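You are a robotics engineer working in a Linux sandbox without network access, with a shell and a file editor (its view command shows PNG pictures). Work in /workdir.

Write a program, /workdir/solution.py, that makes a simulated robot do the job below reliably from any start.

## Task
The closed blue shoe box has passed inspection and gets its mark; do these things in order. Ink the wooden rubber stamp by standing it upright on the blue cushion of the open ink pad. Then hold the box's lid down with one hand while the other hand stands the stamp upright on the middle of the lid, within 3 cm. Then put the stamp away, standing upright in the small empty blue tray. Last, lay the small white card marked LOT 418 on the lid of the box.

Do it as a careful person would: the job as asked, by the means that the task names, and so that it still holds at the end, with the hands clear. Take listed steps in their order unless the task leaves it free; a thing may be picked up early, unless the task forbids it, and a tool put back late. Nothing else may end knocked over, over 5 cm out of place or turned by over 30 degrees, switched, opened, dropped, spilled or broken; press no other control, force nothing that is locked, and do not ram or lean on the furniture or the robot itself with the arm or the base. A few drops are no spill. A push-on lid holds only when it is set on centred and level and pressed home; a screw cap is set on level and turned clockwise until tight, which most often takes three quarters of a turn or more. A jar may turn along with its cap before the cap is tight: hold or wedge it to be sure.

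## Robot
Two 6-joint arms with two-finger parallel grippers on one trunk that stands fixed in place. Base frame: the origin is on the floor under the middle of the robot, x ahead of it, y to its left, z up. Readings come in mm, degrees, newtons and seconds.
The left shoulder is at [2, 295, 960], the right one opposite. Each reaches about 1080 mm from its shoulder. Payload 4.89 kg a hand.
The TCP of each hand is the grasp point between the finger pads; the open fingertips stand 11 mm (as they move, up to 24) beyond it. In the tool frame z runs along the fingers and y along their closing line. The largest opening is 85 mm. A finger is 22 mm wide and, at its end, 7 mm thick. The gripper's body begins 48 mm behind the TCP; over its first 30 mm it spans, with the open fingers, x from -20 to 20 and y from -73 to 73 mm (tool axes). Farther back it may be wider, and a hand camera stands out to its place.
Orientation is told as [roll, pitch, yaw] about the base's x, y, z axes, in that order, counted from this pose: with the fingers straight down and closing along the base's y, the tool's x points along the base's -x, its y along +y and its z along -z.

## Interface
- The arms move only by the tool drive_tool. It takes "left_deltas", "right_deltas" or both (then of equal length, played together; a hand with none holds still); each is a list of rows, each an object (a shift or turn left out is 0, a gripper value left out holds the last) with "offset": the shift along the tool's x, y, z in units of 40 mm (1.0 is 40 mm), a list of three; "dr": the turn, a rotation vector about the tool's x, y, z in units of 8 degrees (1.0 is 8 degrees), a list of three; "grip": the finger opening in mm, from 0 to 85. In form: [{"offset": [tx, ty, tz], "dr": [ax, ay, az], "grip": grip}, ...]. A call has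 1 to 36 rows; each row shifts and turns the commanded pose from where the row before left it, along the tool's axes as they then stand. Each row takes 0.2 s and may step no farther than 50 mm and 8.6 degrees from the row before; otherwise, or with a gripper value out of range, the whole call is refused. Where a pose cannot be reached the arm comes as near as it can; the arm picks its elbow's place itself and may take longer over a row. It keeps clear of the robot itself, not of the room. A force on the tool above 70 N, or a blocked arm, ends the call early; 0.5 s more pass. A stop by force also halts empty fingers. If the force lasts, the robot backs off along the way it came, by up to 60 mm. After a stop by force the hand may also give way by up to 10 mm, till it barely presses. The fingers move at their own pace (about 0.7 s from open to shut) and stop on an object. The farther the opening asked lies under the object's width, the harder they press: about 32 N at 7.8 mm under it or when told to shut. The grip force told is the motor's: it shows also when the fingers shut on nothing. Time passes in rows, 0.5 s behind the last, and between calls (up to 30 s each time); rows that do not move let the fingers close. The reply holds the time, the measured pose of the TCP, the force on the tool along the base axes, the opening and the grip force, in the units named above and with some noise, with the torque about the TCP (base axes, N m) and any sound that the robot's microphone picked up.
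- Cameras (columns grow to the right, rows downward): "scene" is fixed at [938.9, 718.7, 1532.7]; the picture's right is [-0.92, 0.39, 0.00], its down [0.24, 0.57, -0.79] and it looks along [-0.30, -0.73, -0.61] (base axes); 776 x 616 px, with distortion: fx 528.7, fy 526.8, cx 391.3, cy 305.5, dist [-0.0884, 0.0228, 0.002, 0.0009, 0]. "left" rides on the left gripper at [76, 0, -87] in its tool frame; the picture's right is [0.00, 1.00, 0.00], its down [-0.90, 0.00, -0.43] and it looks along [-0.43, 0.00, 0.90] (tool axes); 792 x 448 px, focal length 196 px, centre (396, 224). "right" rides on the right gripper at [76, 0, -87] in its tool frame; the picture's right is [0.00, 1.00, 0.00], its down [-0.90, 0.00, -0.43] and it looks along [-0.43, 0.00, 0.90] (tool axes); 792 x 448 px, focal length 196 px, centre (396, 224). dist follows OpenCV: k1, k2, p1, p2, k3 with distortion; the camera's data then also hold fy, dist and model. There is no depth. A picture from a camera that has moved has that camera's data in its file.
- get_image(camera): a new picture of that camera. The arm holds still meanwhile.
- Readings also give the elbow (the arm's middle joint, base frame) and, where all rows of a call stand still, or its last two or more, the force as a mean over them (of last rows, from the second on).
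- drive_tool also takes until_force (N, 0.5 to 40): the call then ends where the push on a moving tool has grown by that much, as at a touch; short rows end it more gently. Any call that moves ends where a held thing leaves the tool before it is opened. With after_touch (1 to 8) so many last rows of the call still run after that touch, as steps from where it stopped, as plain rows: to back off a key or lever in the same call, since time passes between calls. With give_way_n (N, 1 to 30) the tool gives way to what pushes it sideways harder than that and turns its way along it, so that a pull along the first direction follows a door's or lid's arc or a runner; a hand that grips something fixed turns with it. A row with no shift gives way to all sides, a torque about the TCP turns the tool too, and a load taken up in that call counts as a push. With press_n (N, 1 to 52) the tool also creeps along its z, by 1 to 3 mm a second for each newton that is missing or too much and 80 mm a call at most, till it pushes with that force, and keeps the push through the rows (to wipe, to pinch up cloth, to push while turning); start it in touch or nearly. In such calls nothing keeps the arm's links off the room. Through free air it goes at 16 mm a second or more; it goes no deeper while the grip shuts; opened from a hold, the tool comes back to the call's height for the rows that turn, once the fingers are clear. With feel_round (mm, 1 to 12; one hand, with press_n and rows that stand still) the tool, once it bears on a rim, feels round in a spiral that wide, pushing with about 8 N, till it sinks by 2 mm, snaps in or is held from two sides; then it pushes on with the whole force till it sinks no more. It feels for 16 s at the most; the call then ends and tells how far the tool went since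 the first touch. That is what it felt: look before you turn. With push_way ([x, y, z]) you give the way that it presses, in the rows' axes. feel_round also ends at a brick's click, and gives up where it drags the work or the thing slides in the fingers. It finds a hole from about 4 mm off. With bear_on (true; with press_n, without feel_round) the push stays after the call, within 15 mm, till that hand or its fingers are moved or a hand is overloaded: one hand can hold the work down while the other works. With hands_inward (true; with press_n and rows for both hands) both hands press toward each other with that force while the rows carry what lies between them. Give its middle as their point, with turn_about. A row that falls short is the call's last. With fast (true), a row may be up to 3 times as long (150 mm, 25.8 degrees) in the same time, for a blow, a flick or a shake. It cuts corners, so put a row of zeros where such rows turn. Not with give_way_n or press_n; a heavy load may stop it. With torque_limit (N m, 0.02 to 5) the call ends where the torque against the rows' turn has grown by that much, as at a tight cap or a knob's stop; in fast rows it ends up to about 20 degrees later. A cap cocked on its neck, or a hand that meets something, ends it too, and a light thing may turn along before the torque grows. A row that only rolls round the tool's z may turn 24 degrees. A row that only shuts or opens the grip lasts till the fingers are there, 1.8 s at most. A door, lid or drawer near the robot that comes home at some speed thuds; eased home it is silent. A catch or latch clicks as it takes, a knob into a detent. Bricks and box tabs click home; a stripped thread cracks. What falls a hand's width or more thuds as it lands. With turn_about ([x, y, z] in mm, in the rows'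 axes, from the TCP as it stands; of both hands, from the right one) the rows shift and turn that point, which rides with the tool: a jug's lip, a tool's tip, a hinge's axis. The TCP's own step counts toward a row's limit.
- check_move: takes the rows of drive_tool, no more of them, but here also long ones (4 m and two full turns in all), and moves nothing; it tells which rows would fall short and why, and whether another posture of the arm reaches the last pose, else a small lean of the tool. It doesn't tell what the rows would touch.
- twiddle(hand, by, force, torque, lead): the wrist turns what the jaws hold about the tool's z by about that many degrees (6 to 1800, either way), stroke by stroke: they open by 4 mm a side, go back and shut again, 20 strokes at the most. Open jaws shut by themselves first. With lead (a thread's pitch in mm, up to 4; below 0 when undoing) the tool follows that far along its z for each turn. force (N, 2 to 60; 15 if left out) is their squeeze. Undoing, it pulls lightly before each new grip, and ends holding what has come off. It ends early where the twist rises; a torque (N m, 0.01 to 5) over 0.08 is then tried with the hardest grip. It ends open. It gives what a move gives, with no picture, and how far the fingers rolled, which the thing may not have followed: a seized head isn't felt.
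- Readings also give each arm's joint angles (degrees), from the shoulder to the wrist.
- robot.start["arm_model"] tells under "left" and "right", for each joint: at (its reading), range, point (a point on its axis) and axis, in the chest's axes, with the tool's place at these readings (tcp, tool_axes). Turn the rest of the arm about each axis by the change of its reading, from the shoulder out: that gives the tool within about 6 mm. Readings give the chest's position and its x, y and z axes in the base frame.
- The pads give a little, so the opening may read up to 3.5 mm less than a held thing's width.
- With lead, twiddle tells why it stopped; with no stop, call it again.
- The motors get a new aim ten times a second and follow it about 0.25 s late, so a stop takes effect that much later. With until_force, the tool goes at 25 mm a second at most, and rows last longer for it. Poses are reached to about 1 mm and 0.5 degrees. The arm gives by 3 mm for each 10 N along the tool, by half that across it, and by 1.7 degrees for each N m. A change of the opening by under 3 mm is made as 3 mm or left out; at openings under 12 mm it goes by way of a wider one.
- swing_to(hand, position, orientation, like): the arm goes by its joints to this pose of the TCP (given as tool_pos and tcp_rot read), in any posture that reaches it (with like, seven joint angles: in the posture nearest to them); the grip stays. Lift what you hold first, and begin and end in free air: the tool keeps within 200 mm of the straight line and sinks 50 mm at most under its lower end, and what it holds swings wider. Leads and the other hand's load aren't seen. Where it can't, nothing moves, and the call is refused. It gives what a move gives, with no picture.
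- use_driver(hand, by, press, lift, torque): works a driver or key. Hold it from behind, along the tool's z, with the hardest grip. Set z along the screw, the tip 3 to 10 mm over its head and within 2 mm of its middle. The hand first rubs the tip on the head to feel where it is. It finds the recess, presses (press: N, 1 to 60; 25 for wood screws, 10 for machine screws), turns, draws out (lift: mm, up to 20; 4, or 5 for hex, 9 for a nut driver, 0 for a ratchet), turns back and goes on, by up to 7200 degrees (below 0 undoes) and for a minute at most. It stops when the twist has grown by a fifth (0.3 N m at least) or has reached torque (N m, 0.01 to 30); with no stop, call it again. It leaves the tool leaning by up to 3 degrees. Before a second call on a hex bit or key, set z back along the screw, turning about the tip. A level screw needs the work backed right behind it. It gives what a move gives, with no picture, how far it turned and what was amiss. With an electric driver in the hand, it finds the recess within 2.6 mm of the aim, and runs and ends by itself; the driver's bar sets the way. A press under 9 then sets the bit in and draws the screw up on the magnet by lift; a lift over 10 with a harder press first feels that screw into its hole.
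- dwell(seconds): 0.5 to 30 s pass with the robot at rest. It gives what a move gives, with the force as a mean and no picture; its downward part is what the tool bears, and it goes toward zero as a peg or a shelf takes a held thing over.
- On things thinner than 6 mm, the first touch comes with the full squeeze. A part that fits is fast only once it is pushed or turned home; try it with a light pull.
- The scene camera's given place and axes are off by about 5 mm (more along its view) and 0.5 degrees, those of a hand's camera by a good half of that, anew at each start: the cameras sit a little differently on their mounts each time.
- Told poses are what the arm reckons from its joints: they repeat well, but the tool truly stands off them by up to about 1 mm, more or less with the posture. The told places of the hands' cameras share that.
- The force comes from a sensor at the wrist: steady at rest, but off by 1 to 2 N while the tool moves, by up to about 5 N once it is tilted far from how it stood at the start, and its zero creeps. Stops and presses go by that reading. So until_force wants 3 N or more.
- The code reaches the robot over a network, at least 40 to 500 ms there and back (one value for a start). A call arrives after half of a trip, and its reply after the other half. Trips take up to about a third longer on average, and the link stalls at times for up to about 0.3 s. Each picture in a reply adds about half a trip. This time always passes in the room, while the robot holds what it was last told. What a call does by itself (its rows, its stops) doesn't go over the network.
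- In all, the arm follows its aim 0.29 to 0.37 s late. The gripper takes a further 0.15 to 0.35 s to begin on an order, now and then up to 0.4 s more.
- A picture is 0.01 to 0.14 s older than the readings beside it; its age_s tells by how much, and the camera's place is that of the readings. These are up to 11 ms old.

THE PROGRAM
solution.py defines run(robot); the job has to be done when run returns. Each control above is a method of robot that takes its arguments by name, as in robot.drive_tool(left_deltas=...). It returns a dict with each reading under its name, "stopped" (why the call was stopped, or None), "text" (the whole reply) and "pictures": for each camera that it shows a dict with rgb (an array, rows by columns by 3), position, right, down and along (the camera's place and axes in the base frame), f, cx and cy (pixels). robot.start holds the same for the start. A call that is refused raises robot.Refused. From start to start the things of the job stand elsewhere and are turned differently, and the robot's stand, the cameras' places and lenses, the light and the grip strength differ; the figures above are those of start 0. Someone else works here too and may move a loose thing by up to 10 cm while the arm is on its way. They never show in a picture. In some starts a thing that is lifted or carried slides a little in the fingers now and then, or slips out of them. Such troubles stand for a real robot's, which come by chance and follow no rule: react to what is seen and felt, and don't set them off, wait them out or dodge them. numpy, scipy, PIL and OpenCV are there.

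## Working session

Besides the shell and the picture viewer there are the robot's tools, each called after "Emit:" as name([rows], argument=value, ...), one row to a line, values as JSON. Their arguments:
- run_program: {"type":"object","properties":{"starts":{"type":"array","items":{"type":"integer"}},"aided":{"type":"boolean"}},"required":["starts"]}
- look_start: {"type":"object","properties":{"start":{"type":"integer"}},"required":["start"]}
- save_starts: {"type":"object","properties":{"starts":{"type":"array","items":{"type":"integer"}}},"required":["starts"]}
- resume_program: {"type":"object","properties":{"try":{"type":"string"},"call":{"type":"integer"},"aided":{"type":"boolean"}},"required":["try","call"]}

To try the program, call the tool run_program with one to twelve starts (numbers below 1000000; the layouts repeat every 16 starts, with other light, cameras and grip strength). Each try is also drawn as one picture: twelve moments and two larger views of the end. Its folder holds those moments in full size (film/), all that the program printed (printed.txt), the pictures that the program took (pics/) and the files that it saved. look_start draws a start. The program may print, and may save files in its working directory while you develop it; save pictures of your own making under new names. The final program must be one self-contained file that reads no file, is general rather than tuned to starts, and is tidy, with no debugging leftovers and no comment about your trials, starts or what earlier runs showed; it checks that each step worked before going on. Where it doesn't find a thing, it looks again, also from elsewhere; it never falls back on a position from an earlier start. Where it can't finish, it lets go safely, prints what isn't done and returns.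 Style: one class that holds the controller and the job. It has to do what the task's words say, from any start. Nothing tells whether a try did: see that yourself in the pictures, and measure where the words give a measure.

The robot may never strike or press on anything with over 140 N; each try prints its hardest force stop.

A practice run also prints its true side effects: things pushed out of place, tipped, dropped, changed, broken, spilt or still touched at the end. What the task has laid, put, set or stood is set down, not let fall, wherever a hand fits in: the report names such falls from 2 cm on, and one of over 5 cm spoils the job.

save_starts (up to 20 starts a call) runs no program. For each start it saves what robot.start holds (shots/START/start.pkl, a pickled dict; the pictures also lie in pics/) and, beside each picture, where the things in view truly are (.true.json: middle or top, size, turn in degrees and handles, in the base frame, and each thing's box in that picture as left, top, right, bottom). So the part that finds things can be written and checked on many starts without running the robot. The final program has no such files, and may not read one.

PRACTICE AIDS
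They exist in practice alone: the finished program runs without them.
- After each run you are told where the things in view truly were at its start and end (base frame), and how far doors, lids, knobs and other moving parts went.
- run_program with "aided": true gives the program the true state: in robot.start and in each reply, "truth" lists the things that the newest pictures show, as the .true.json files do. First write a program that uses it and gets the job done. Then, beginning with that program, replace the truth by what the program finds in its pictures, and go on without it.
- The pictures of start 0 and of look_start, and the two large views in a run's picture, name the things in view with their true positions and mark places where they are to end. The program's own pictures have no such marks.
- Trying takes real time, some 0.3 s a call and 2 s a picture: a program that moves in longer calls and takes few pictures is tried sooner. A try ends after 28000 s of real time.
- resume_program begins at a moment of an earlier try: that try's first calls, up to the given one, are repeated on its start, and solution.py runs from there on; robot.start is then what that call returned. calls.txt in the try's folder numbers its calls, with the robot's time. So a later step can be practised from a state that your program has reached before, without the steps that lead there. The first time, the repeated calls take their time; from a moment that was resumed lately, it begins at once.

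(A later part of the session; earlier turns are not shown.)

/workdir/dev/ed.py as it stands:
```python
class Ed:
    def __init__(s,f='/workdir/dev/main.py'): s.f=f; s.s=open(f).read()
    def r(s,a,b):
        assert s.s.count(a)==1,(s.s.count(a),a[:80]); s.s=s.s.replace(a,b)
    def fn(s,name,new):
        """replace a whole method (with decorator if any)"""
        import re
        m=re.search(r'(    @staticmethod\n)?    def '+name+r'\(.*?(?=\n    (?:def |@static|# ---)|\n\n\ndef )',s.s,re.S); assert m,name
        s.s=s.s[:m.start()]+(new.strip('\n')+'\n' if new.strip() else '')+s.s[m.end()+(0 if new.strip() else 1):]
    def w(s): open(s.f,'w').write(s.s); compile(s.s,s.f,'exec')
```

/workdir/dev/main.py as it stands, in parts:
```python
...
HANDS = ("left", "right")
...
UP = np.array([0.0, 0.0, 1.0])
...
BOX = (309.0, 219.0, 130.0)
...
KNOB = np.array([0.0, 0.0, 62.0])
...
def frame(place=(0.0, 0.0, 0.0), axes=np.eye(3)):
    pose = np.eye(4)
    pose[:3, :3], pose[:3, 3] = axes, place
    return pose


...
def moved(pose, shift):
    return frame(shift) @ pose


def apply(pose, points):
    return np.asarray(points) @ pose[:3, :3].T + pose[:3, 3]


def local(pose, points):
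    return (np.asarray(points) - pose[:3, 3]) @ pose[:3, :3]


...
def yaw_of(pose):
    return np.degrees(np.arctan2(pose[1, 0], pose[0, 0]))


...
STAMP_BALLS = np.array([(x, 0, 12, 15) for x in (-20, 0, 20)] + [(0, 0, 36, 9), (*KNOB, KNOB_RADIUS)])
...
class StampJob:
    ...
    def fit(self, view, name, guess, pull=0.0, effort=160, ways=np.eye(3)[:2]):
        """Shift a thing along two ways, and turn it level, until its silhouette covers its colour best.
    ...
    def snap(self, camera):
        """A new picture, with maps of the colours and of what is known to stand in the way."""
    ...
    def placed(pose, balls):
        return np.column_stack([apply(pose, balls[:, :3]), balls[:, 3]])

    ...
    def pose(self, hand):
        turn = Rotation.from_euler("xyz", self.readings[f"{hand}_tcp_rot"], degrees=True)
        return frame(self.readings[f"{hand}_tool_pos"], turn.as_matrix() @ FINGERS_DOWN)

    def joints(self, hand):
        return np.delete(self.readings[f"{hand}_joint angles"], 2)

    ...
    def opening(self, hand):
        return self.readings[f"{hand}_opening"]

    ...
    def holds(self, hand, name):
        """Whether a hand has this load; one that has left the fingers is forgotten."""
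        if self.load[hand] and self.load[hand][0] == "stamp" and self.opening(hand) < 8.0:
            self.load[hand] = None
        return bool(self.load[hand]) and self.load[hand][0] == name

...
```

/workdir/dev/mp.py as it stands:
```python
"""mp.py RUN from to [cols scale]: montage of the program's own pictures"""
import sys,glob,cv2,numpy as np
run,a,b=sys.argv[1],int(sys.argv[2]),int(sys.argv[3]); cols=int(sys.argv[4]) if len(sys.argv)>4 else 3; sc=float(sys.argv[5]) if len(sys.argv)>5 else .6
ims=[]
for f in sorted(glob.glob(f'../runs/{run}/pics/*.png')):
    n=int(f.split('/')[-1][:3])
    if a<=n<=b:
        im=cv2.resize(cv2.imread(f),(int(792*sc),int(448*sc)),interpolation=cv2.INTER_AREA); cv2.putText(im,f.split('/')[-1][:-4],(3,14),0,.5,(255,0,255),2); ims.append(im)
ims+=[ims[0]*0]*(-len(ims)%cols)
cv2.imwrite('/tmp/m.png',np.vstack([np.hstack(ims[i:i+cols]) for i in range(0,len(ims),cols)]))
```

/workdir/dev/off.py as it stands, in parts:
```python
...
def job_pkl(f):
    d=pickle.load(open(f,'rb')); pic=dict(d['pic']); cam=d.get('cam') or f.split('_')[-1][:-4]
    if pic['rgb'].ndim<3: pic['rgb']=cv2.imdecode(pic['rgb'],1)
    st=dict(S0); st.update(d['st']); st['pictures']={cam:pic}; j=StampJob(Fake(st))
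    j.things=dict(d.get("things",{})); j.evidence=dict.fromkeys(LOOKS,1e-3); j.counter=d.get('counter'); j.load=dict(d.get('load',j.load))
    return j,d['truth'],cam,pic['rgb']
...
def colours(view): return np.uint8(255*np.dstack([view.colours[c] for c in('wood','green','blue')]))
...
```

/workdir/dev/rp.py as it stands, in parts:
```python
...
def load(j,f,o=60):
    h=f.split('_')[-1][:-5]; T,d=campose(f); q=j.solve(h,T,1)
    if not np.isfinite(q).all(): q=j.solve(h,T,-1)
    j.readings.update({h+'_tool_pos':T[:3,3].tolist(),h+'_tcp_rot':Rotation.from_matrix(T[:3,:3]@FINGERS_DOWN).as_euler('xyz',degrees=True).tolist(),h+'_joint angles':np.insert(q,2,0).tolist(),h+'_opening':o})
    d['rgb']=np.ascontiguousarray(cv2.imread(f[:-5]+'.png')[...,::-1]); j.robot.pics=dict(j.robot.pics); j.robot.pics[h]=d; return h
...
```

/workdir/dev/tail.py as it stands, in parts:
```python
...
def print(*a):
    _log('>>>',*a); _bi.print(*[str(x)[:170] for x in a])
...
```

View /tmp/m.png

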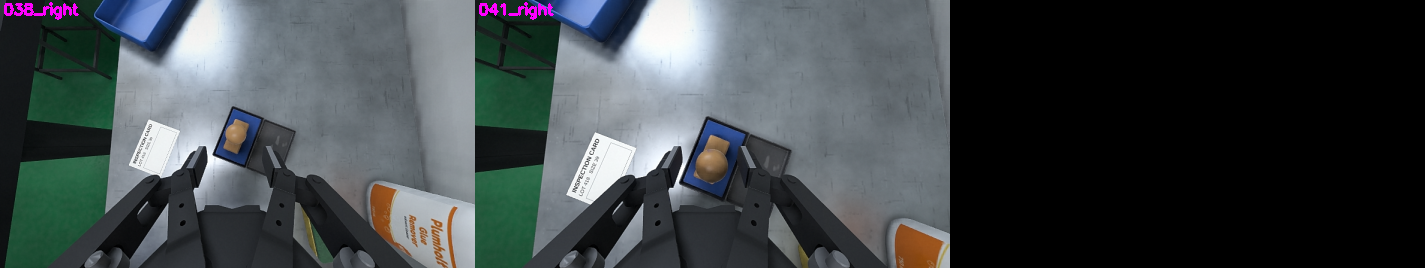

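```bash
cd /workdir/dev; ./py mp.py 027_start124 125 150 3 0.66; ls ../runs/027_start124/film
```

```text
00_0s.png
01_20s.png
02_31s.png
03_51s.png
04_68s.png
05_90s.png
06_102s.png
07_129s.png
08_162s.png
09_198s.png
10_222s.png
11_255s.png
```

View /tmp/m.png

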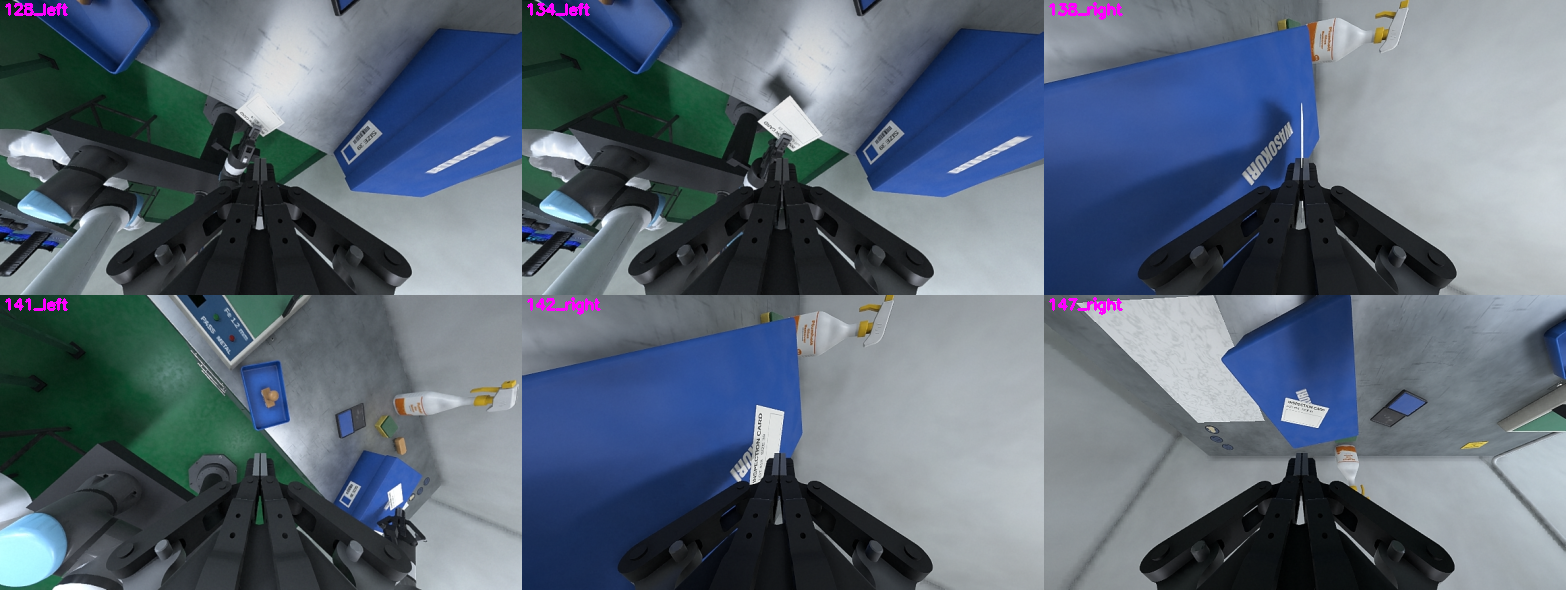

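```bash
cd /workdir/dev; cp main.py main_027pre.py; cat > e30.py <<'EOF'
from ed import Ed
e=Ed()
e.r('''        view = SimpleNamespace(place=place, matrix=np.column_stack([matrix, -matrix @ place]), colours=colours,
                               light=np.log(red + 10.0), white=np.log(rgb.min(axis=2) + 40.0),
                               stamp=cv2.dilate((colours["wood"] > 0.5).astype(np.uint8), np.ones((5, 5))) > 0)
        view.arms, view.box = self.blockers(view, top.shape, 14.0 if camera == "scene" else 3.0)
        view.depth = np.minimum(view.arms, view.box + 28.0)
        return view
''','''        view = SimpleNamespace(place=place, matrix=np.column_stack([matrix, -matrix @ place]), colours=colours,
                               light=np.log(red + 10.0), white=np.log(rgb.min(axis=2) + 40.0))
        view.arms, load, view.box = self.blockers(view, top.shape, 14.0 if camera == "scene" else 3.0)
        view.depth = np.min([view.arms, load, view.box + 28.0], axis=0)
        view.stamp = np.isfinite(load) | (cv2.dilate((colours["wood"] > 0.5).astype(np.uint8), np.ones((5, 5))) > 0)
        return view
''')
e.fn('blockers','''
    def blockers(self, view, shape, slack):
        """Per pixel, the distances to the arms, to a held stamp and to the box."""
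        rows, columns = np.mgrid[1:shape[0]:3, 1:shape[1]:3]
        rays = np.stack([columns, rows, np.ones_like(rows)], axis=-1) @ np.linalg.inv(view.matrix[:, :3]).T
        rays /= np.linalg.norm(rays, axis=-1, keepdims=True)
        layers = np.full((3, *rows.shape), np.inf)
        arms = [self.balls(hand, self.pose(hand), self.joints(hand), self.opening(hand), False) for hand in HANDS]
        loads = [self.placed(self.pose(hand) @ self.load[hand][1], STAMP_BALLS)
                 for hand in HANDS if self.holds(hand, "stamp")]
        for layer, balls in zip(layers, (arms, loads)):
            for *centre, radius in chain(*balls):
                offset = centre - view.place
                distance = np.linalg.norm(offset)
                if distance > radius + slack + 15.0:
                    hit = rays @ offset > np.sqrt(distance ** 2 - (radius + slack) ** 2)
                    layer[hit] = np.minimum(layer[hit], distance - radius)
        if "box" in self.things:
            box = self.things["box"] @ frame(BOX[2] / 2.0 * UP)
            origin, ways = local(box, view.place), rays @ box[:3, :3] + 1e-9
            ends = [(sign * np.divide(BOX, 2) - origin) / ways for sign in (-1, 1)]
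            enter, leave = np.minimum(*ends).max(axis=-1), np.maximum(*ends).min(axis=-1)
            layers[2] = np.where((enter < leave) & (enter > 0), enter, np.inf)
        return [cv2.resize(layer, shape[::-1], interpolation=cv2.INTER_NEAREST) for layer in layers]
''')
e.w()
EOF
./py e30.py
cat > t20.py <<'EOF'
from off import *
import glob,re
from multiprocessing import Pool
np.set_printoptions(suppress=True,precision=1,linewidth=200)
def one(f):
    d=pickle.load(open(f,'rb'))
    cam=d.get('cam'); 
    if cam not in HANDS or 'load' not in d or not d['load'][cam] or d['load'][cam][0]!='stamp' or 'rubber stamp' not in d.get('fresh',[]): return None
    j,t,cam,rgb=job_pkl(f)
    if j.counter is None or j.opening(cam)<8: return None
    v=j.snap(cam); T=j.pose(cam); X=T@j.load[cam][1]; s=t['rubber stamp']
    def er(P): return np.append((np.array(s['centre'])-apply(P,(0,0,39)))@T[:3,:3],(s['yaw']-yaw_of(P)+90)%180-90)
    out=[]
    for sl in (0,18):
        F=j.fit(v,'stamp',moved(X,sl*T[:3,2]),ways=T[:3,::2].T)
        out.append((F.match,F.seen,er(F.pose),np.append((apply(F.pose,KNOB)-apply(X,KNOB))@T[:3,:3],(yaw_of(F.pose)-yaw_of(X)+90)%180-90)))
    return f,X[2,2],s['tilt'],er(X),out
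if __name__=='__main__':
    fs=sorted(glob.glob('../runs/0*/c*.pkl'))
    print(len(fs))
    with Pool(2) as p: R=[r for r in p.imap(one,fs,20) if r]
    pickle.dump(R,open('/tmp/held.pkl','wb')); print(len(R))
EOF
time ./py t20.py
```

```text
8827
814
real	1m14.133s
user	1m42.956s
sys	0m11.003s
```

```bash
cd /workdir/dev; cat > t21.py <<'EOF'
import pickle,numpy as np
np.set_printoptions(suppress=True,precision=1,linewidth=200)
R=pickle.load(open('/tmp/held.pkl','rb'))
up=[r for r in R if r[1]>.9]; print(len(up),'upright;',len(R)-len(up),'other')
for name,S in (('up',up),('other',[r for r in R if r[1]<=.9])):
    prior=np.array([r[3] for r in S]); best=[max(r[4],key=lambda o:o[0]) for r in S]
    post=np.array([b[2] for b in best]); d=np.array([b[3] for b in best]); m=np.array([b[0] for b in best]); sn=np.array([b[1] for b in best])
    q=lambda a:np.percentile(a,[0,1,10,50,90,99,100]).round(2).tolist()
    print(name,'prior err',q(np.linalg.norm(prior[:,:3],axis=1)),'yaw',q(abs(prior[:,3])))
    print(name,'post err',q(np.linalg.norm(post[:,:3],axis=1)),'yaw',q(abs(post[:,3])))
    print(name,'change',q(np.linalg.norm(d[:,:3],axis=1)),'yaw',q(abs(d[:,3])))
    print('match',q(m),'seen',q(sn))
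    for r,b in zip(S,best):
        if np.linalg.norm(b[3][:3])>5 or abs(b[3][3])>7 or np.linalg.norm(r[3][:3])>6 or b[0]<.8 or abs(r[3][3])>7: print(r[0][8:],'tilt',r[2],'prior',r[3],'post',b[2],'chg',b[3],round(b[0],2),round(b[1],2))
EOF
./py t21.py | cut -c1-200 | head -120
```

```text
809 upright; 5 other
up prior err [0.15, 0.3, 0.73, 1.9, 4.1, 6.97, 12.72] yaw [0.0, 0.02, 0.16, 0.97, 2.81, 4.76, 6.2]
up post err [0.41, 0.68, 2.02, 5.87, 17.64, 37.88, 97.78] yaw [0.01, 0.06, 0.49, 2.65, 7.15, 30.74, 58.97]
up change [0.03, 0.37, 1.3, 5.58, 18.73, 37.54, 98.58] yaw [0.01, 0.09, 0.66, 3.17, 8.61, 29.69, 59.11]
match [0.84, 0.86, 0.9, 0.95, 0.97, 0.97, 0.98] seen [0.23, 0.52, 0.68, 0.8, 0.97, 0.98, 0.99]
005_start0/c017_left.pkl tilt 0 prior [ 0.1 -0.4  0.1  1.2] post [-8.  -0.4 10.9 -5.1] chg [  8.1   0.  -10.8   6.3] 0.93 0.71
005_start0/c021_left.pkl tilt 0 prior [ 0.1 -0.7  0.   1.2] post [-4.3 -0.7  7.2 -5. ] chg [ 4.3  0.  -7.2  6.2] 0.93 0.73
005_start0/c042_left.pkl tilt 0 prior [-1.1  0.1  0.2  1.5] post [-3.7  0.1  4.9 -5.2] chg [ 2.6  0.  -4.7  6.7] 0.95 0.73
005_start0/c046_left.pkl tilt 0 prior [-0.8 -0.8 -0.1  1. ] post [-8.9 -0.8 13.4 -6.9] chg [  8.1   0.  -13.5   7.9] 0.96 0.64
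005_start0/c063_left.pkl tilt 0 prior [-0.1 -0.7  0.2  0.9] post [-2.3 -0.7  4.7 -5.7] chg [ 2.3  0.  -4.5  6.6] 0.95 0.72
006_start1/c016_left.pkl tilt 0 prior [ 0.1 -0.4  0.4  0.5] post [-11.3  -0.4  19.5   2.2] chg [ 11.5   0.  -19.1  -1.6] 0.96 0.65
006_start1/c020_left.pkl tilt 0 prior [-0.1 -1.1  0.1  0.5] post [-10.6  -1.1  17.5   2.2] chg [ 10.5   0.  -17.4  -1.7] 0.96 0.68
006_start1/c046_left.pkl tilt 0 prior [ 0.4 -0.6  0.3 -0.5] post [-13.2  -0.6  19.9   2.6] chg [ 13.6  -0.  -19.6  -3.1] 0.96 0.65
006_start1/c050_left.pkl tilt 0 prior [-0.  -1.1  0.3 -0.4] post [-14.6  -1.1  20.7   3.6] chg [ 14.6  -0.  -20.4  -4. ] 0.96 0.64
006_start1/c067_left.pkl tilt 0 prior [-0.1 -0.7  0.9 -1. ] post [-5.5 -0.7  7.7  3.6] chg [ 5.3 -0.  -6.9 -4.7] 0.97 0.75
006_start1/c071_left.pkl tilt 0 prior [ 0.  -1.   1.2 -0.6] post [-5.3 -1.   7.1  4.6] chg [ 5.3  0.  -6.  -5.3] 0.96 0.76
006_start2/c017_left.pkl tilt 0 prior [-2.9 -0.1 -1.   2.1] post [-2.1 -0.1 -0.1 -5.8] chg [-0.8  0.  -0.9  7.9] 0.89 0.84
006_start2/c021_left.pkl tilt 0 prior [-3.4  0.3 -0.6  2.2] post [-2.   0.3 -0.2 -7.6] chg [-1.3  0.  -0.4  9.8] 0.89 0.84
006_start4/c016_left.pkl tilt 0 prior [-3.8 -0.  -0.7  0.3] post [ 0.8 -0.  -2.8  2.6] chg [-4.6  0.   2.1 -2.3] 0.9 0.84
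006_start5/c016_left.pkl tilt 1 prior [ 0.7  0.4  0.4 -1.5] post [-5.9  0.4  9.5 -2.7] chg [ 6.5  0.  -9.1  1.2] 0.93 0.94
006_start5/c020_left.pkl tilt 1 prior [ 0.5  0.5  0.1 -1.4] post [-5.7  0.5  8.4  1.1] chg [ 6.2 -0.  -8.3 -2.5] 0.93 0.96
006_start5/c043_left.pkl tilt 0 prior [ 0.8 -0.3  0.7  2.5] post [-12.1  -0.3  17.1   9.2] chg [ 12.9  -0.  -16.3  -6.6] 0.96 0.76
006_start5/c047_left.pkl tilt 0 prior [ 0.7 -0.   1.3  2.6] post [-12.6  -0.   18.1   7.6] chg [ 13.3   0.  -16.8  -5.1] 0.96 0.76
006_start5/c064_left.pkl tilt 0 prior [ 0.5 -0.4  1.1  1.9] post [-6.  -0.4  8.8 -4.2] chg [ 6.5  0.  -7.7  6.2] 0.97 0.88
006_start5/c068_left.pkl tilt 0 prior [ 0.4 -0.2  1.7  1.9] post [-6.3 -0.2  9.1 -1.2] chg [ 6.7  0.  -7.4  3.1] 0.97 0.89
007_start10/c017_left.pkl tilt 1 prior [ 0.1 -1.   0.2 -2.9] post [-7.4 -1.  11.6  0.8] chg [  7.5   0.  -11.3  -3.6] 0.97 0.74
007_start10/c021_left.pkl tilt 1 prior [ 0.3 -0.8 -0.2 -3.2] post [-5.2 -0.8  9.6  1.4] chg [ 5.5 -0.  -9.8 -4.6] 0.97 0.74
007_start10/c034_left.pkl tilt 4 prior [ 0.3  0.7 -0.9  0.1] post [-10.4   0.6  15.2 -20.9] chg [ 10.7  -0.  -16.1  21. ] 0.96 0.67
007_start10/c036_left.pkl tilt 4 prior [-0.2  0.9 -0.3  0.1] post [-17.3   0.9  25.2 -59. ] chg [ 17.1   0.  -25.4  59.1] 0.96 0.74
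007_start10/c044_left.pkl tilt 4 prior [ 0.4  0.6 -0.6  0.2] post [-33.9   0.6  48.7 -24.3] chg [ 34.3   0.  -49.3  24.4] 0.96 0.49
007_start10/c048_left.pkl tilt 5 prior [ 0.3  1.3 -0.9  0.1] post [-15.8   1.3  22.6   0.4] chg [ 16.1   0.  -23.5  -0.3] 0.96 0.59
007_start10/c076_left.pkl tilt 0 prior [-0.4 -0.2  0.5  0.4] post [-6.3 -0.2  6.  -3.8] chg [ 5.9 -0.  -5.5  4.2] 0.96 0.71
007_start2/c021_left.pkl tilt 0 prior [-3.8 -0.  -0.6  1.7] post [-1.2 -0.  -1.7 -6.2] chg [-2.5 -0.   1.1  7.8] 0.88 0.86
007_start2/c036_left.pkl tilt 0 prior [-2.8 -0.2 -2.   1. ] post [-2.8 -0.2 -1.2  8.1] chg [-0.  -0.  -0.8 -7.1] 0.94 0.69
007_start2/c044_left.pkl tilt 0 prior [-2.9 -0.5 -1.8 -0. ] post [-2.4 -0.5 -1.   8.6] chg [-0.5 -0.  -0.7 -8.6] 0.94 0.69
007_start2/c048_left.pkl tilt 0 prior [-2.9  0.5 -1.9  0. ] post [-3.6  0.4  0.2  7.5] chg [ 0.7 -0.  -2.1 -7.5] 0.94 0.68
007_start2/c065_left.pkl tilt 0 prior [-3.9  0.4 -1.1  0.5] post [ 2.6  0.4 -4.3 -2.9] chg [-6.5 -0.   3.2  3.3] 0.92 0.72
007_start2/c069_left.pkl tilt 0 prior [-4.5 -0.1 -1.6  0.5] post [ 3.1 -0.1 -5.8 -0.5] chg [-7.6 -0.   4.2  1. ] 0.92 0.73
007_start3/c033_right.pkl tilt 0 prior [ 0.3  0.1  1.1 -0.8] post [-5.3  0.1  7.9 -3.7] chg [ 5.6  0.  -6.8  2.8] 0.96 0.68
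007_start3/c041_right.pkl tilt 0 prior [ 1.4 -0.1  0.5 -0.8] post [-3.2 -0.1  6.1 -2.4] chg [ 4.6  0.  -5.6  1.6] 0.96 0.7
007_start3/c045_right.pkl tilt 0 prior [ 0.3  0.6  1.  -0.3] post [-3.7  0.6  6.3 -1.9] chg [ 4.   0.  -5.4  1.6] 0.96 0.71
007_start3/c066_right.pkl tilt 0 prior [1.4 0.9 1.8 0.5] post [-2.7  0.9  6.2  4.6] chg [ 4.1 -0.  -4.3 -4.1] 0.96 0.68
007_start4/c066_left.pkl tilt 0 prior [-2.8 -1.  -2.  -0.6] post [-4.6 -1.   0.2 -9.2] chg [ 1.7  0.  -2.2  8.7] 0.95 0.67
007_start6/c066_left.pkl tilt 1 prior [-1.1 -0.5  0.1  3.3] post [-3.6 -0.5  4.2 -6.2] chg [ 2.5 -0.  -4.1  9.5] 0.95 0.74
007_start6/c070_left.pkl tilt 1 prior [-1.2 -1.1 -0.8  3.2] post [-3.2 -1.1  3.4 -6.5] chg [ 2.   0.  -4.2  9.7] 0.93 0.74
007_start7/c014_left.pkl tilt 2 prior [ 0.7  1.   0.1 -5.6] post [-0.7  1.   3.1  2.2] chg [ 1.4 -0.  -2.9 -7.8] 0.96 0.98
007_start7/c018_left.pkl tilt 2 prior [ 0.6  1.1 -0.5 -5.1] post [-0.6  1.1  2.6  5.2] chg [  1.2   0.   -3.2 -10.3] 0.95 0.98
007_start7/c066_left.pkl tilt 4 prior [-0.5 -1.  -0.3  0.5] post [ 4.7 -1.  -5.7  0.9] chg [-5.2  0.   5.4 -0.4] 0.95 0.74
007_start7/c070_left.pkl tilt 4 prior [-0.7 -0.5 -0.2  0.5] post [ 4.8 -0.5 -5.7 -0.6] chg [-5.5  0.   5.5  1. ] 0.95 0.74
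007_start8/c017_left.pkl tilt 1 prior [ 1.6 -0.6  0.2  3. ] post [-2.5 -0.6 10.8 -1. ] chg [  4.1   0.  -10.6   4. ] 0.97 0.8
007_start8/c021_left.pkl tilt 1 prior [1.2 0.  0.8 2.9] post [-2.   0.   8.5  0.8] chg [ 3.1  0.  -7.7  2.1] 0.96 0.81
007_start8/c042_left.pkl tilt 0 prior [ 1.3 -0.2  2.  -1. ] post [-3.2 -0.2  5.3  1.6] chg [ 4.4  0.  -3.3 -2.6] 0.96 0.76
007_start9/c016_left.pkl tilt 0 prior [-6.9 -0.7 -0.9  2. ] post [-6.6 -0.7  7.   2.3] chg [-0.3 -0.  -7.9 -0.3] 0.9 0.76
007_start9/c020_left.pkl tilt 0 prior [-6.4  0.1 -1.   2. ] post [-4.3  0.1  1.4 -6. ] chg [-2.1 -0.  -2.4  8. ] 0.91 0.81
008_start10/c017_left.pkl tilt 1 prior [ 0.3  0.   0.7 -0.7] post [-8.  0. 14. -0.] chg [  8.3   0.  -13.3  -0.7] 0.97 0.69
008_start10/c021_left.pkl tilt 1 prior [ 0.8  0.1  0.6 -0.1] post [-5.7  0.1 11.6  0.1] chg [  6.5   0.  -11.   -0.2] 0.96 0.72
008_start10/c034_left.pkl tilt 0 prior [ 0.9 -0.2  1.1 -0.5] post [-17.1  -0.2  24.8 -30.8] chg [ 18.    0.  -23.7  30.2] 0.95 0.55
008_start10/c042_left.pkl tilt 0 prior [ 0.4 -0.7  0.6 -0.5] post [-14.4  -0.7  19.3 -23.7] chg [ 14.9   0.  -18.6  23.2] 0.96 0.67
008_start10/c046_left.pkl tilt 0 prior [ 0.5 -0.4  1.3 -0. ] post [-15.   -0.4  21.8 -25.7] chg [ 15.5   0.  -20.4  25.6] 0.95 0.58
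008_start10/c051_left.pkl tilt 0 prior [ 0.7 -0.4  0.  -0.6] post [-18.7  -0.4  25.8 -31.7] chg [ 19.4   0.  -25.8  31.1] 0.95 0.64
008_start10/c058_left.pkl tilt 0 prior [ 1.1 -0.3  0.7 -0.6] post [-16.9  -0.3  24.7 -30.3] chg [ 18.    0.  -24.   29.7] 0.95 0.64
008_start10/c062_left.pkl tilt 0 prior [ 0.6 -0.3  0.6 -0.1] post [-17.8  -0.3  24.9 -25.9] chg [ 18.4   0.  -24.3  25.8] 0.94 0.63
008_start10/c067_left.pkl tilt 0 prior [ 1.2 -0.1  0.2 -0.5] post [-17.1  -0.1  23.8 -28.7] chg [ 18.3   0.  -23.7  28.2] 0.95 0.64
008_start10/c074_left.pkl tilt 0 prior [ 1.1 -0.4  0.5 -0.5] post [-18.6  -0.4  26.4 -28.6] chg [ 19.6   0.  -25.9  28.1] 0.95 0.62
008_start10/c078_left.pkl tilt 0 prior [ 0.8 -0.2  0.6 -0.5] post [-16.3  -0.2  22.8 -25.6] chg [ 17.    0.  -22.3  25.1] 0.95 0.64
008_start10/c083_left.pkl tilt 3 prior [-0.7 -0.2 -0.9 -0.2] post [-16.9  -0.2  25.2 -38.1] chg [ 16.2  -0.  -26.1  38. ] 0.96 0.66
008_start10/c090_left.pkl tilt 3 prior [-0.7 -0.5 -1.  -0.1] post [-16.3  -0.5  24.5 -34.7] chg [ 15.6  -0.  -25.5  34.7] 0.96 0.66
008_start10/c094_left.pkl tilt 4 prior [-0.4 -0.3 -1.4  0. ] post [-15.3  -0.3  21.9 -23.4] chg [ 14.9  -0.  -23.2  23.4] 0.96 0.63
008_start10/c115_right.pkl tilt 0 prior [-1.7 -0.4 -0.3 -2.7] post [ 2.9 -0.4 -7.   2.7] chg [-4.6 -0.   6.7 -5.4] 0.93 0.87
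008_start10/c123_right.pkl tilt 0 prior [-1.7 -0.1 -1.  -2.7] post [ 3.2 -0.1 -8.   1.9] chg [-4.9 -0.   7.  -4.6] 0.93 0.88
008_start10/c127_right.pkl tilt 0 prior [-2.  -0.1 -0.3 -2.2] post [ 2.3 -0.1 -6.8  2. ] chg [-4.3  0.   6.5 -4.2] 0.93 0.88
008_start10/c181_left.pkl tilt 3 prior [ 0.7 -1.4 -1.8  0.5] post [-5.3 -1.4  7.6 -1.5] chg [ 6.  -0.  -9.4  2. ] 0.97 0.75
008_start10/c185_left.pkl tilt 4 prior [ 0.4 -1.  -1.8  1. ] post [-4.5 -1.   6.9 -0.8] chg [ 4.9  0.  -8.7  1.8] 0.96 0.75
008_start11/c016_left.pkl tilt 4 prior [-1.6 -1.3 -1.4  0.8] post [-5.2 -1.3  4.5  4.5] chg [ 3.6 -0.  -5.9 -3.7] 0.85 0.91
008_start11/c033_left.pkl tilt 1 prior [-2.3 -0.3 -1.   0.8] post [-16.1  -0.3  26.3  -1.3] chg [ 13.8   0.  -27.3   2.1] 0.87 0.58
008_start11/c041_left.pkl tilt 1 prior [-1.6 -0.2 -1.6  0.7] post [-14.5  -0.2  24.6   1.9] chg [ 12.9  -0.  -26.2  -1.2] 0.86 0.6
008_start11/c045_left.pkl tilt 1 prior [-1.7 -0.6 -0.7  1.2] post [-16.7  -0.6  27.4  23.1] chg [ 15.   -0.  -28.2 -21.9] 0.86 0.6
008_start11/c062_left.pkl tilt 2 prior [-2.8 -1.4 -1.  -3.1] post [-7.8 -1.4  8.5 10.7] chg [  4.9   0.   -9.5 -13.8] 0.85 0.8
008_start11/c066_left.pkl tilt 2 prior [-2.6 -1.3 -0.3 -3.1] post [-9.5 -1.3 10.9 14.7] chg [  6.9   0.  -11.2 -17.8] 0.84 0.77
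008_start12/c035_right.pkl tilt 0 prior [-2.5  0.2 -0.7 -0.6] post [-6.4  0.2  5.5  7. ] chg [ 3.9 -0.  -6.3 -7.6] 0.9 0.92
008_start12/c043_right.pkl tilt 0 prior [-2.8  0.4 -0.7 -0.6] post [-7.4  0.4  7.1  6.6] chg [ 4.6 -0.  -7.8 -7.3] 0.9 0.9
008_start12/c047_right.pkl tilt 0 prior [-2.9 -0.2 -0.9 -1.1] post [-7.5 -0.2  7.1  7. ] chg [ 4.6 -0.  -8.  -8.1] 0.9 0.9
008_start12/c064_right.pkl tilt 8 prior [-2.1 -2.5 -0.5  1.2] post [ -6.2  -2.5   4.8 -20. ] chg [ 4.1 -0.  -5.3 21.3] 0.92 0.91
008_start12/c068_right.pkl tilt 8 prior [-3.3 -2.6 -0.9  1.2] post [ -6.9  -2.6   4.4 -24.3] chg [ 3.6 -0.  -5.3 25.6] 0.91 0.89
008_start13/c034_left.pkl tilt 0 prior [ 0.7 -1.   1.8 -0.7] post [-5.3 -1.   7.1  5.8] chg [ 6.   0.  -5.3 -6.5] 0.92 0.76
008_start13/c042_left.pkl tilt 0 prior [ 1.3 -0.   1.5 -0.6] post [-3.9 -0.   4.8  5. ] chg [ 5.2  0.  -3.2 -5.6] 0.92 0.78
008_start13/c046_left.pkl tilt 0 prior [ 2.  -0.6  1.7 -0.7] post [-4.  -0.6  6.3  5.7] chg [ 6.  -0.  -4.7 -6.4] 0.92 0.77
008_start14/c015_left.pkl tilt 0 prior [-0.5 -0.   0.1 -1. ] post [-5.2 -0.   8.9  1.6] chg [ 4.7 -0.  -8.8 -2.6] 0.94 0.69
008_start14/c019_left.pkl tilt 0 prior [-0.6 -0.4 -0.3 -0.5] post [-4.  -0.4  7.4  2.6] chg [ 3.4  0.  -7.7 -3.2] 0.94 0.68
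008_start14/c032_left.pkl tilt 0 prior [-0.9 -0.7 -0.8  0. ] post [-5.  -0.7  4.9  5.5] chg [ 4.   0.  -5.7 -5.5] 0.96 0.76
008_start14/c040_left.pkl tilt 0 prior [-1.   0.3 -0.5  0. ] post [-4.5  0.3  4.6  5.3] chg [ 3.5  0.  -5.1 -5.3] 0.96 0.77
008_start14/c044_left.pkl tilt 0 prior [-1.  -0.5 -1.   0. ] post [-5.7 -0.5  5.8  5.3] chg [ 4.7 -0.  -6.8 -5.2] 0.96 0.76
008_start15/c063_left.pkl tilt 0 prior [ 1.4 -0.4  2.   0.9] post [ 7.3 -0.4 -3.9 -0.9] chg [-5.9 -0.   5.8  1.8] 0.97 0.82
008_start15/c067_left.pkl tilt 0 prior [ 1.6 -0.5  2.1  0.9] post [ 7.6 -0.5 -3.5 -0.4] chg [-6.  -0.   5.6  1.4] 0.96 0.82
008_start4/c066_left.pkl tilt 0 prior [-2.  -0.6 -1.2 -1.1] post [-4.  -0.6  0.9 -9.7] chg [ 2.1 -0.  -2.1  8.6] 0.94 0.67
008_start8/c017_left.pkl tilt 1 prior [1.6 0.1 0.1 1.9] post [-1.3  0.1  7.1 -0. ] chg [ 2.8  0.  -7.   1.9] 0.97 0.82
008_start8/c021_left.pkl tilt 0 prior [1.8 0.4 0.6 2.5] post [-1.3  0.4  7.9  0.8] chg [ 3.1  0.  -7.3  1.7] 0.97 0.82
008_start8/c034_left.pkl tilt 2 prior [ 0.9 -0.5  1.2  1.7] post [-3.  -0.5  5.5  3.5] chg [ 3.9  0.  -4.3 -1.8] 0.96 0.76
008_start8/c046_left.pkl tilt 1 prior [ 1.5 -1.   1.6  1.1] post [-2.8 -1.   5.7  4.4] chg [ 4.3 -0.  -4.1 -3.3] 0.96 0.76
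009_start13/c034_left.pkl tilt 0 prior [ 1.2 -0.2  1.9 -2.4] post [-3.2 -0.2  5.5  5.5] chg [ 4.4 -0.  -3.6 -7.9] 0.93 0.77
009_start13/c042_left.pkl tilt 0 prior [ 0.6 -0.5  1.6 -2.4] post [-3.8 -0.5  4.8  5.2] chg [ 4.4 -0.  -3.3 -7.6] 0.93 0.78
009_start13/c046_left.pkl tilt 0 prior [ 1.  -0.4  1.8 -2.3] post [-3.  -0.4  5.2  5.7] chg [ 4.1  0.  -3.4 -8. ] 0.94 0.78
009_start18/c021_left.pkl tilt 0 prior [-2.  -0.4 -0.4 -0.4] post [ 2.2 -0.4 -3.1  2.1] chg [-4.3 -0.   2.6 -2.5] 0.89 0.81
009_start18/c034_left.pkl tilt 0 prior [-0.5 -0.6 -0.7  0.4] post [ 4.3 -0.6 -6.6  6.6] chg [-4.8  0.   6.  -6.2] 0.93 0.71
009_start18/c042_left.pkl tilt 0 prior [-0.4  0.4 -0.4  0.4] post [ 4.8  0.4 -7.5  5.6] chg [-5.2  0.   7.2 -5.2] 0.93 0.72
009_start18/c046_left.pkl tilt 0 prior [-1.   0.2 -0.2 -0.1] post [ 4.3  0.2 -7.2  5.8] chg [-5.3 -0.   6.9 -5.9] 0.92 0.73
009_start18/c063_left.pkl tilt 0 prior [-2.7 -0.1 -0.2 -0.4] post [  8.8  -0.1 -11.8   0.5] chg [-11.5  -0.   11.6  -0.9] 0.93 0.76
009_start18/c067_left.pkl tilt 0 prior [-3.1  0.1 -0.7 -0. ] post [  7.6   0.1 -10.9   2.5] chg [-10.7   0.   10.2  -2.5] 0.93 0.75
009_start19/c016_right.pkl tilt 2 prior [-2.2 -0.4 -2.2  0.4] post [-5.2 -0.4  6.8 -3.1] chg [ 3.   0.  -9.   3.6] 0.89 0.68
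009_start19/c020_right.pkl tilt 2 prior [-2.6  0.1 -2.5  0.3] post [-4.7  0.1  5.8 -3.7] chg [ 2.2  0.  -8.3  4. ] 0.9 0.68
009_start19/c062_right.pkl tilt 0 prior [-1.4  0.4 -0.1 -1.1] post [-0.5  0.4 -5.9 -1.5] chg [-0.9  0.   5.8  0.3] 0.89 0.77
009_start21/c020_left.pkl tilt 1 prior [-0.   0.6 -0.2 -0.6] post [-3.8  0.6  5.7  3.4] chg [ 3.8 -0.  -5.9 -4. ] 0.92 0.94
009_start21/c035_left.pkl tilt 1 prior [0.9 0.2 0.8 1.9] post [-53.5   0.1  79.7 -52.2] chg [ 54.4  -0.  -79.   54.2] 0.91 0.31
009_start21/c043_left.pkl tilt 1 prior [1.  0.1 0.9 1.8] post [-22.2   0.1  32.5  -0.3] chg [ 23.2  -0.  -31.6   2.1] 0.9 0.49
009_start21/c047_left.pkl tilt 1 prior [1.7 0.2 1.2 1.8] post [-51.3   0.2  78.  -52.5] chg [ 53.    0.  -76.8  54.3] 0.9 0.31
009_start21/c064_left.pkl tilt 2 prior [0.4 0.  1.6 1.2] post [-20.4   0.   29.6 -28.4] chg [ 20.9   0.  -27.9  29.6] 0.93 0.55
009_start21/c068_left.pkl tilt 2 prior [ 0.8 -0.4  2.3  1.3] post [-21.2  -0.4  31.5   0.7] chg [ 22.   -0.  -29.2   0.6] 0.92 0.58
009_start22/c035_right.pkl tilt 0 prior [-1.  -0.  -0.4  0.1] post [-6.  -0.   7.1  6.7] chg [ 5.  -0.  -7.5 -6.6] 0.95 0.69
009_start22/c043_right.pkl tilt 0 prior [-0.9  0.1 -0.4  0.1] post [-6.6  0.1  7.5  5.2] chg [ 5.7 -0.  -7.9 -5. ] 0.95 0.69
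009_start22/c047_right.pkl tilt 0 prior [-0.5 -0.5  0.1 -0.3] post [-5.9 -0.5  7.8  2.7] chg [ 5.3  0.  -7.7 -3. ] 0.95 0.69Traceback (most recent call last):
  File "/workdir/dev/t21.py", line 14, in <module>
    if np.linalg.norm(b[3][:3])>5 or abs(b[3][3])>7 or np.linalg.norm(r[3][:3])>6 or b[0]<.8 or abs(r[3][3])>7: print(r[0][8:],'tilt',r[2],'prior',r[3],'post',b[2],'chg',b[3],round(b[0],2),round(b[1],2))
                                                                                                                ~~~~~^^^^^^^^^^^^^^^^^^^^^^^^^^^^^^^^^^^^^^^^^^^^^^^^^^^^^^^^^^^^^^^^^^^^^^^^^^^^^^^^^^^^^^
BrokenPipeError: [Errno 32] Broken pipe
```

```bash
cd /workdir/dev; cat > t22.py <<'EOF'
from off import *
import glob
np.set_printoptions(suppress=True,precision=2,linewidth=200)
R=pickle.load(open('/tmp/held.pkl','rb'))
runs={}
for r in R: runs.setdefault(r[0].split('/')[2],[]).append(r)
for k,v in runs.items():
    if max(np.linalg.norm(r[3][:3]) for r in v)>5.5:
        for r in v:
            j,t,cam,rgb=job_pkl(r[0]); T=j.pose(cam)
            print(r[0][8:],'up %.1f tilt'%r[1],r[2],'off',r[3].round(1),'gravity',-T[2,:3],'open',j.opening(cam))
EOF
./py t22.py | cut -c1-170; grep -l "slid\|slip" ../runs/*/printed.txt | head
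```

```text
004_start0/c032_left.pkl up 0.8 tilt 0 off [-586.5  -75.5  312.8  -37.9] gravity [-0. -0.  1.] open 85.1
004_start0/c036_left.pkl up 0.8 tilt 0 off [-585.5  -75.6  337.8  -38.9] gravity [-0. -0.  1.] open 85.1
004_start0/c059_left.pkl up 0.8 tilt 0 off [-374.  -374.3  198.9  -56.1] gravity [-0. -0.  1.] open 85.1
004_start0/c061_left.pkl up 0.8 tilt 0 off [-379.  -368.3  197.9  -55.1] gravity [-0. -0.  1.] open 85.1
004_start0/c064_left.pkl up 0.8 tilt 0 off [-378.  -368.3  222.9  -55.1] gravity [-0. -0.  1.] open 85.1
007_start9/c016_left.pkl up 1.0 tilt 0 off [-6.9 -0.7 -0.9  2. ] gravity [-0.17  0.01  0.99] open 30.8
007_start9/c020_left.pkl up 1.0 tilt 0 off [-6.4  0.1 -1.   2. ] gravity [-0.17  0.01  0.99] open 30.8
007_start9/c035_right.pkl up 1.0 tilt 1 off [ 0.3  0.8  0.3 -0.7] gravity [-0.42  0.    0.91] open 30.8
007_start9/c037_right.pkl up 1.0 tilt 1 off [-0.2  1.3 -0.3 -0.2] gravity [-0.42 -0.    0.91] open 30.8
007_start9/c045_right.pkl up 1.0 tilt 1 off [-0.5  0.6 -0.1 -0.2] gravity [-0.42 -0.    0.91] open 30.4
007_start9/c049_right.pkl up 1.0 tilt 1 off [ 0.1  0.1  0.3 -0.7] gravity [-0.42  0.01  0.91] open 30.8
007_start9/c066_right.pkl up 1.0 tilt 1 off [1.2 0.9 3.1 2.5] gravity [-0.82  0.01  0.58] open 30.0
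007_start9/c070_right.pkl up 1.0 tilt 0 off [0.9 0.9 3.3 1.9] gravity [-0.82  0.    0.57] open 30.0
009_start23/c014_left.pkl up 1.0 tilt 1 off [ 0.4 -0.4 -0.1  1.4] gravity [-0.34  0.    0.94] open 31.1
009_start23/c018_left.pkl up 1.0 tilt 1 off [ 0.1 -1.   0.   1.4] gravity [-0.34 -0.    0.94] open 31.1
009_start23/c033_right.pkl up 1.0 tilt 0 off [ 4.5  0.   3.3 -0.8] gravity [-0.57 -0.    0.82] open 30.8
009_start23/c041_right.pkl up 1.0 tilt 0 off [ 4.9 -0.   3.8 -0.8] gravity [-0.57 -0.    0.82] open 30.8
009_start23/c045_right.pkl up 1.0 tilt 0 off [ 4.  -0.2  3.2 -1.3] gravity [-0.57  0.    0.82] open 30.8
009_start23/c064_left.pkl up 1.0 tilt 6 off [-0.9  1.9  0.3 -2.2] gravity [-0.82  0.    0.57] open 30.4
009_start23/c068_left.pkl up 1.0 tilt 6 off [-0.8  1.4  0.5 -2.1] gravity [-0.82  0.    0.57] open 30.4
011_start33/c050_left.pkl up 1.0 tilt 3 off [ 1.3  1.9  9.3 -0. ] gravity [ 0.41 -0.7   0.59] open 27.2
011_start33/c054_left.pkl up 1.0 tilt 3 off [1.9 1.6 9.8 0.1] gravity [ 0.41 -0.7   0.59] open 27.2
011_start33/c068_left.pkl up 1.0 tilt 0 off [ 4.5  0.2  2.8 -1.9] gravity [-0.5  -0.    0.87] open 30.8
011_start33/c072_left.pkl up 1.0 tilt 0 off [ 3.7  0.4  1.9 -1.4] gravity [-0.5  -0.    0.86] open 30.8
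012_start41/c016_left.pkl up 1.0 tilt 0 off [-7.1  0.6 -1.7 -0.6] gravity [-0.18 -0.    0.98] open 30.8
012_start41/c020_left.pkl up 1.0 tilt 0 off [-6.8  1.3 -1.  -0.6] gravity [-0.18 -0.    0.98] open 30.8
012_start41/c055_right.pkl up 1.0 tilt 1 off [-1.4  0.9  0.8 -2.4] gravity [-0.17 -0.    0.99] open 30.8
012_start41/c063_right.pkl up 1.0 tilt 1 off [-1.9  0.3  0.8 -2.4] gravity [-0.17 -0.    0.99] open 30.8
012_start41/c067_right.pkl up 1.0 tilt 0 off [-1.3  0.4  0.8 -2.4] gravity [-0.17 -0.    0.98] open 30.8
012_start41/c128_left.pkl up 1.0 tilt 1 off [-6.1 -0.6 -1.6  3.2] gravity [-0.18 -0.    0.98] open 30.8
012_start41/c132_left.pkl up 1.0 tilt 4 off [-7.2 -2.6 -2.3  4.7] gravity [-0.17 -0.01  0.99] open 30.8
015_start57/c030_left.pkl up 1.0 tilt 3 off [ 4.9 -0.7 -0.9  3.4] gravity [-0.18 -0.    0.98] open 30.4
015_start57/c034_left.pkl up 1.0 tilt 2 off [ 4.7 -1.  -1.7  3.5] gravity [-0.18 -0.    0.98] open 30.4
015_start57/c060_left.pkl up 1.0 tilt 1 off [ 6.3 -0.7 -3.4 -1. ] gravity [0.17 0.   0.99] open 30.8
015_start57/c064_left.pkl up 1.0 tilt 1 off [ 6.2 -0.1 -3.2 -1. ] gravity [0.17 0.   0.99] open 30.8
015_start57/c099_right.pkl up 1.0 tilt 0 off [ 3.8  0.3  2.  -2.1] gravity [-0.42 -0.    0.91] open 31.2
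015_start57/c107_right.pkl up 1.0 tilt 0 off [ 3.6 -0.2  1.7 -1.6] gravity [-0.42 -0.    0.91] open 31.2
015_start57/c111_right.pkl up 1.0 tilt 0 off [ 3.4  0.8  1.7 -1.9] gravity [-0.42 -0.    0.91] open 31.2
015_start57/c150_left.pkl up 1.0 tilt 0 off [ 4.1  0.4  2.8 -3.6] gravity [-0.26 -0.    0.97] open 30.8
015_start57/c154_left.pkl up 1.0 tilt 0 off [ 3.5 -0.3  2.6 -3.6] gravity [-0.26 -0.    0.97] open 30.8
015_start57/c354_left.pkl up 1.0 tilt 1 off [ 4.8  0.1  0.8 -1.8] gravity [-0.18  0.    0.98] open 31.2
015_start57/c358_left.pkl up 1.0 tilt 1 off [ 4.3 -0.1  0.6 -2. ] gravity [-0.18 -0.01  0.98] open 31.2
015_start57/c407_left.pkl up 1.0 tilt 3 off [ 5.1 -1.2 -0.8 -2.5] gravity [-0.17 -0.    0.99] open 30.8
015_start57/c409_left.pkl up 1.0 tilt 3 off [ 4.6 -0.8 -0.1 -2.5] gravity [-0.17 -0.01  0.99] open 30.8
015_start57/c413_left.pkl up 1.0 tilt 3 off [ 3.8 -0.8 -0.  -2.6] gravity [-0.17 -0.    0.99] open 30.8
016_start61/c030_left.pkl up 1.0 tilt 1 off [-3.2 -0.1 -0.3 -0.2] gravity [-0.17 -0.    0.98] open 31.2
016_start61/c034_left.pkl up 1.0 tilt 1 off [-3.4 -0.5 -0.6 -0.2] gravity [-0.17 -0.01  0.99] open 31.2
016_start61/c080_left.pkl up 1.0 tilt 0 off [-3.   0.4 -1.2 -1.9] gravity [-0.34  0.01  0.94] open 30.8
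016_start61/c084_left.pkl up 1.0 tilt 0 off [-3.3  0.9 -1.1 -2.9] gravity [-0.34  0.01  0.94] open 30.8
016_start61/c117_right.pkl up 1.0 tilt 1 off [-2.4 -0.5 -0.1  1.3] gravity [-0.41  0.    0.91] open 31.2
016_start61/c124_right.pkl up 1.0 tilt 1 off [-2.7 -0.4 -0.1  1.3] gravity [-0.41  0.    0.91] open 31.2
016_start61/c128_right.pkl up 1.0 tilt 1 off [-3.  -0.1 -0.4  1.3] gravity [-0.42  0.    0.91] open 31.2
016_start61/c199_left.pkl up 1.0 tilt 0 off [-5.6 -0.1  1.9  0.8] gravity [ 0.17 -0.01  0.99] open 30.8
016_start61/c203_left.pkl up 1.0 tilt 0 off [-4.6 -1.1  1.2  0.7] gravity [ 0.17 -0.01  0.99] open 30.8
016_start61/c268_left.pkl up 1.0 tilt 0 off [-2.5 -0.1 -0.8 -1. ] gravity [-0.34  0.    0.94] open 30.8
016_start61/c272_left.pkl up 1.0 tilt 0 off [-2.3  0.7 -0.8 -1. ] gravity [-0.34  0.    0.94] open 30.8
016_start61/c305_left.pkl up 1.0 tilt 0 off [-2.6  0.4 -1.1 -0.6] gravity [-0.34  0.    0.94] open 31.2
016_start61/c309_left.pkl up 1.0 tilt 0 off [-2.2  1.  -0.6 -0.6] gravity [-0.34  0.    0.94] open 31.2
028_start124/c016_left.pkl up 1.0 tilt 0 off [-2.1 -0.8 -1.1  1. ] gravity [-0.26 -0.    0.96] open 31.2
028_start124/c020_left.pkl up 1.0 tilt 0 off [-2.3 -0.5 -0.7  0.9] gravity [-0.26  0.    0.97] open 31.2
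028_start124/c035_right.pkl up 1.0 tilt 0 off [-2.4 -0.4 -1.1 -2. ] gravity [-0.5  -0.    0.87] open 30.4
028_start124/c043_right.pkl up 1.0 tilt 0 off [-2.6 -0.2 -1.  -2.1] gravity [-0.5  -0.    0.87] open 30.4
028_start124/c047_right.pkl up 1.0 tilt 0 off [-1.8 -1.1 -0.8 -2.1] gravity [-0.5   0.    0.87] open 30.4
028_start124/c064_right.pkl up 1.0 tilt 5 off [-7.8  1.5 10.  -2.8] gravity [-0.42 -0.    0.91] open 30.8
028_start124/c068_right.pkl up 1.0 tilt 5 off [-8.7  0.8  9.2 -2.3] gravity [-0.43  0.    0.9 ] open 30.8
../runs/005_start0/printed.txt
```

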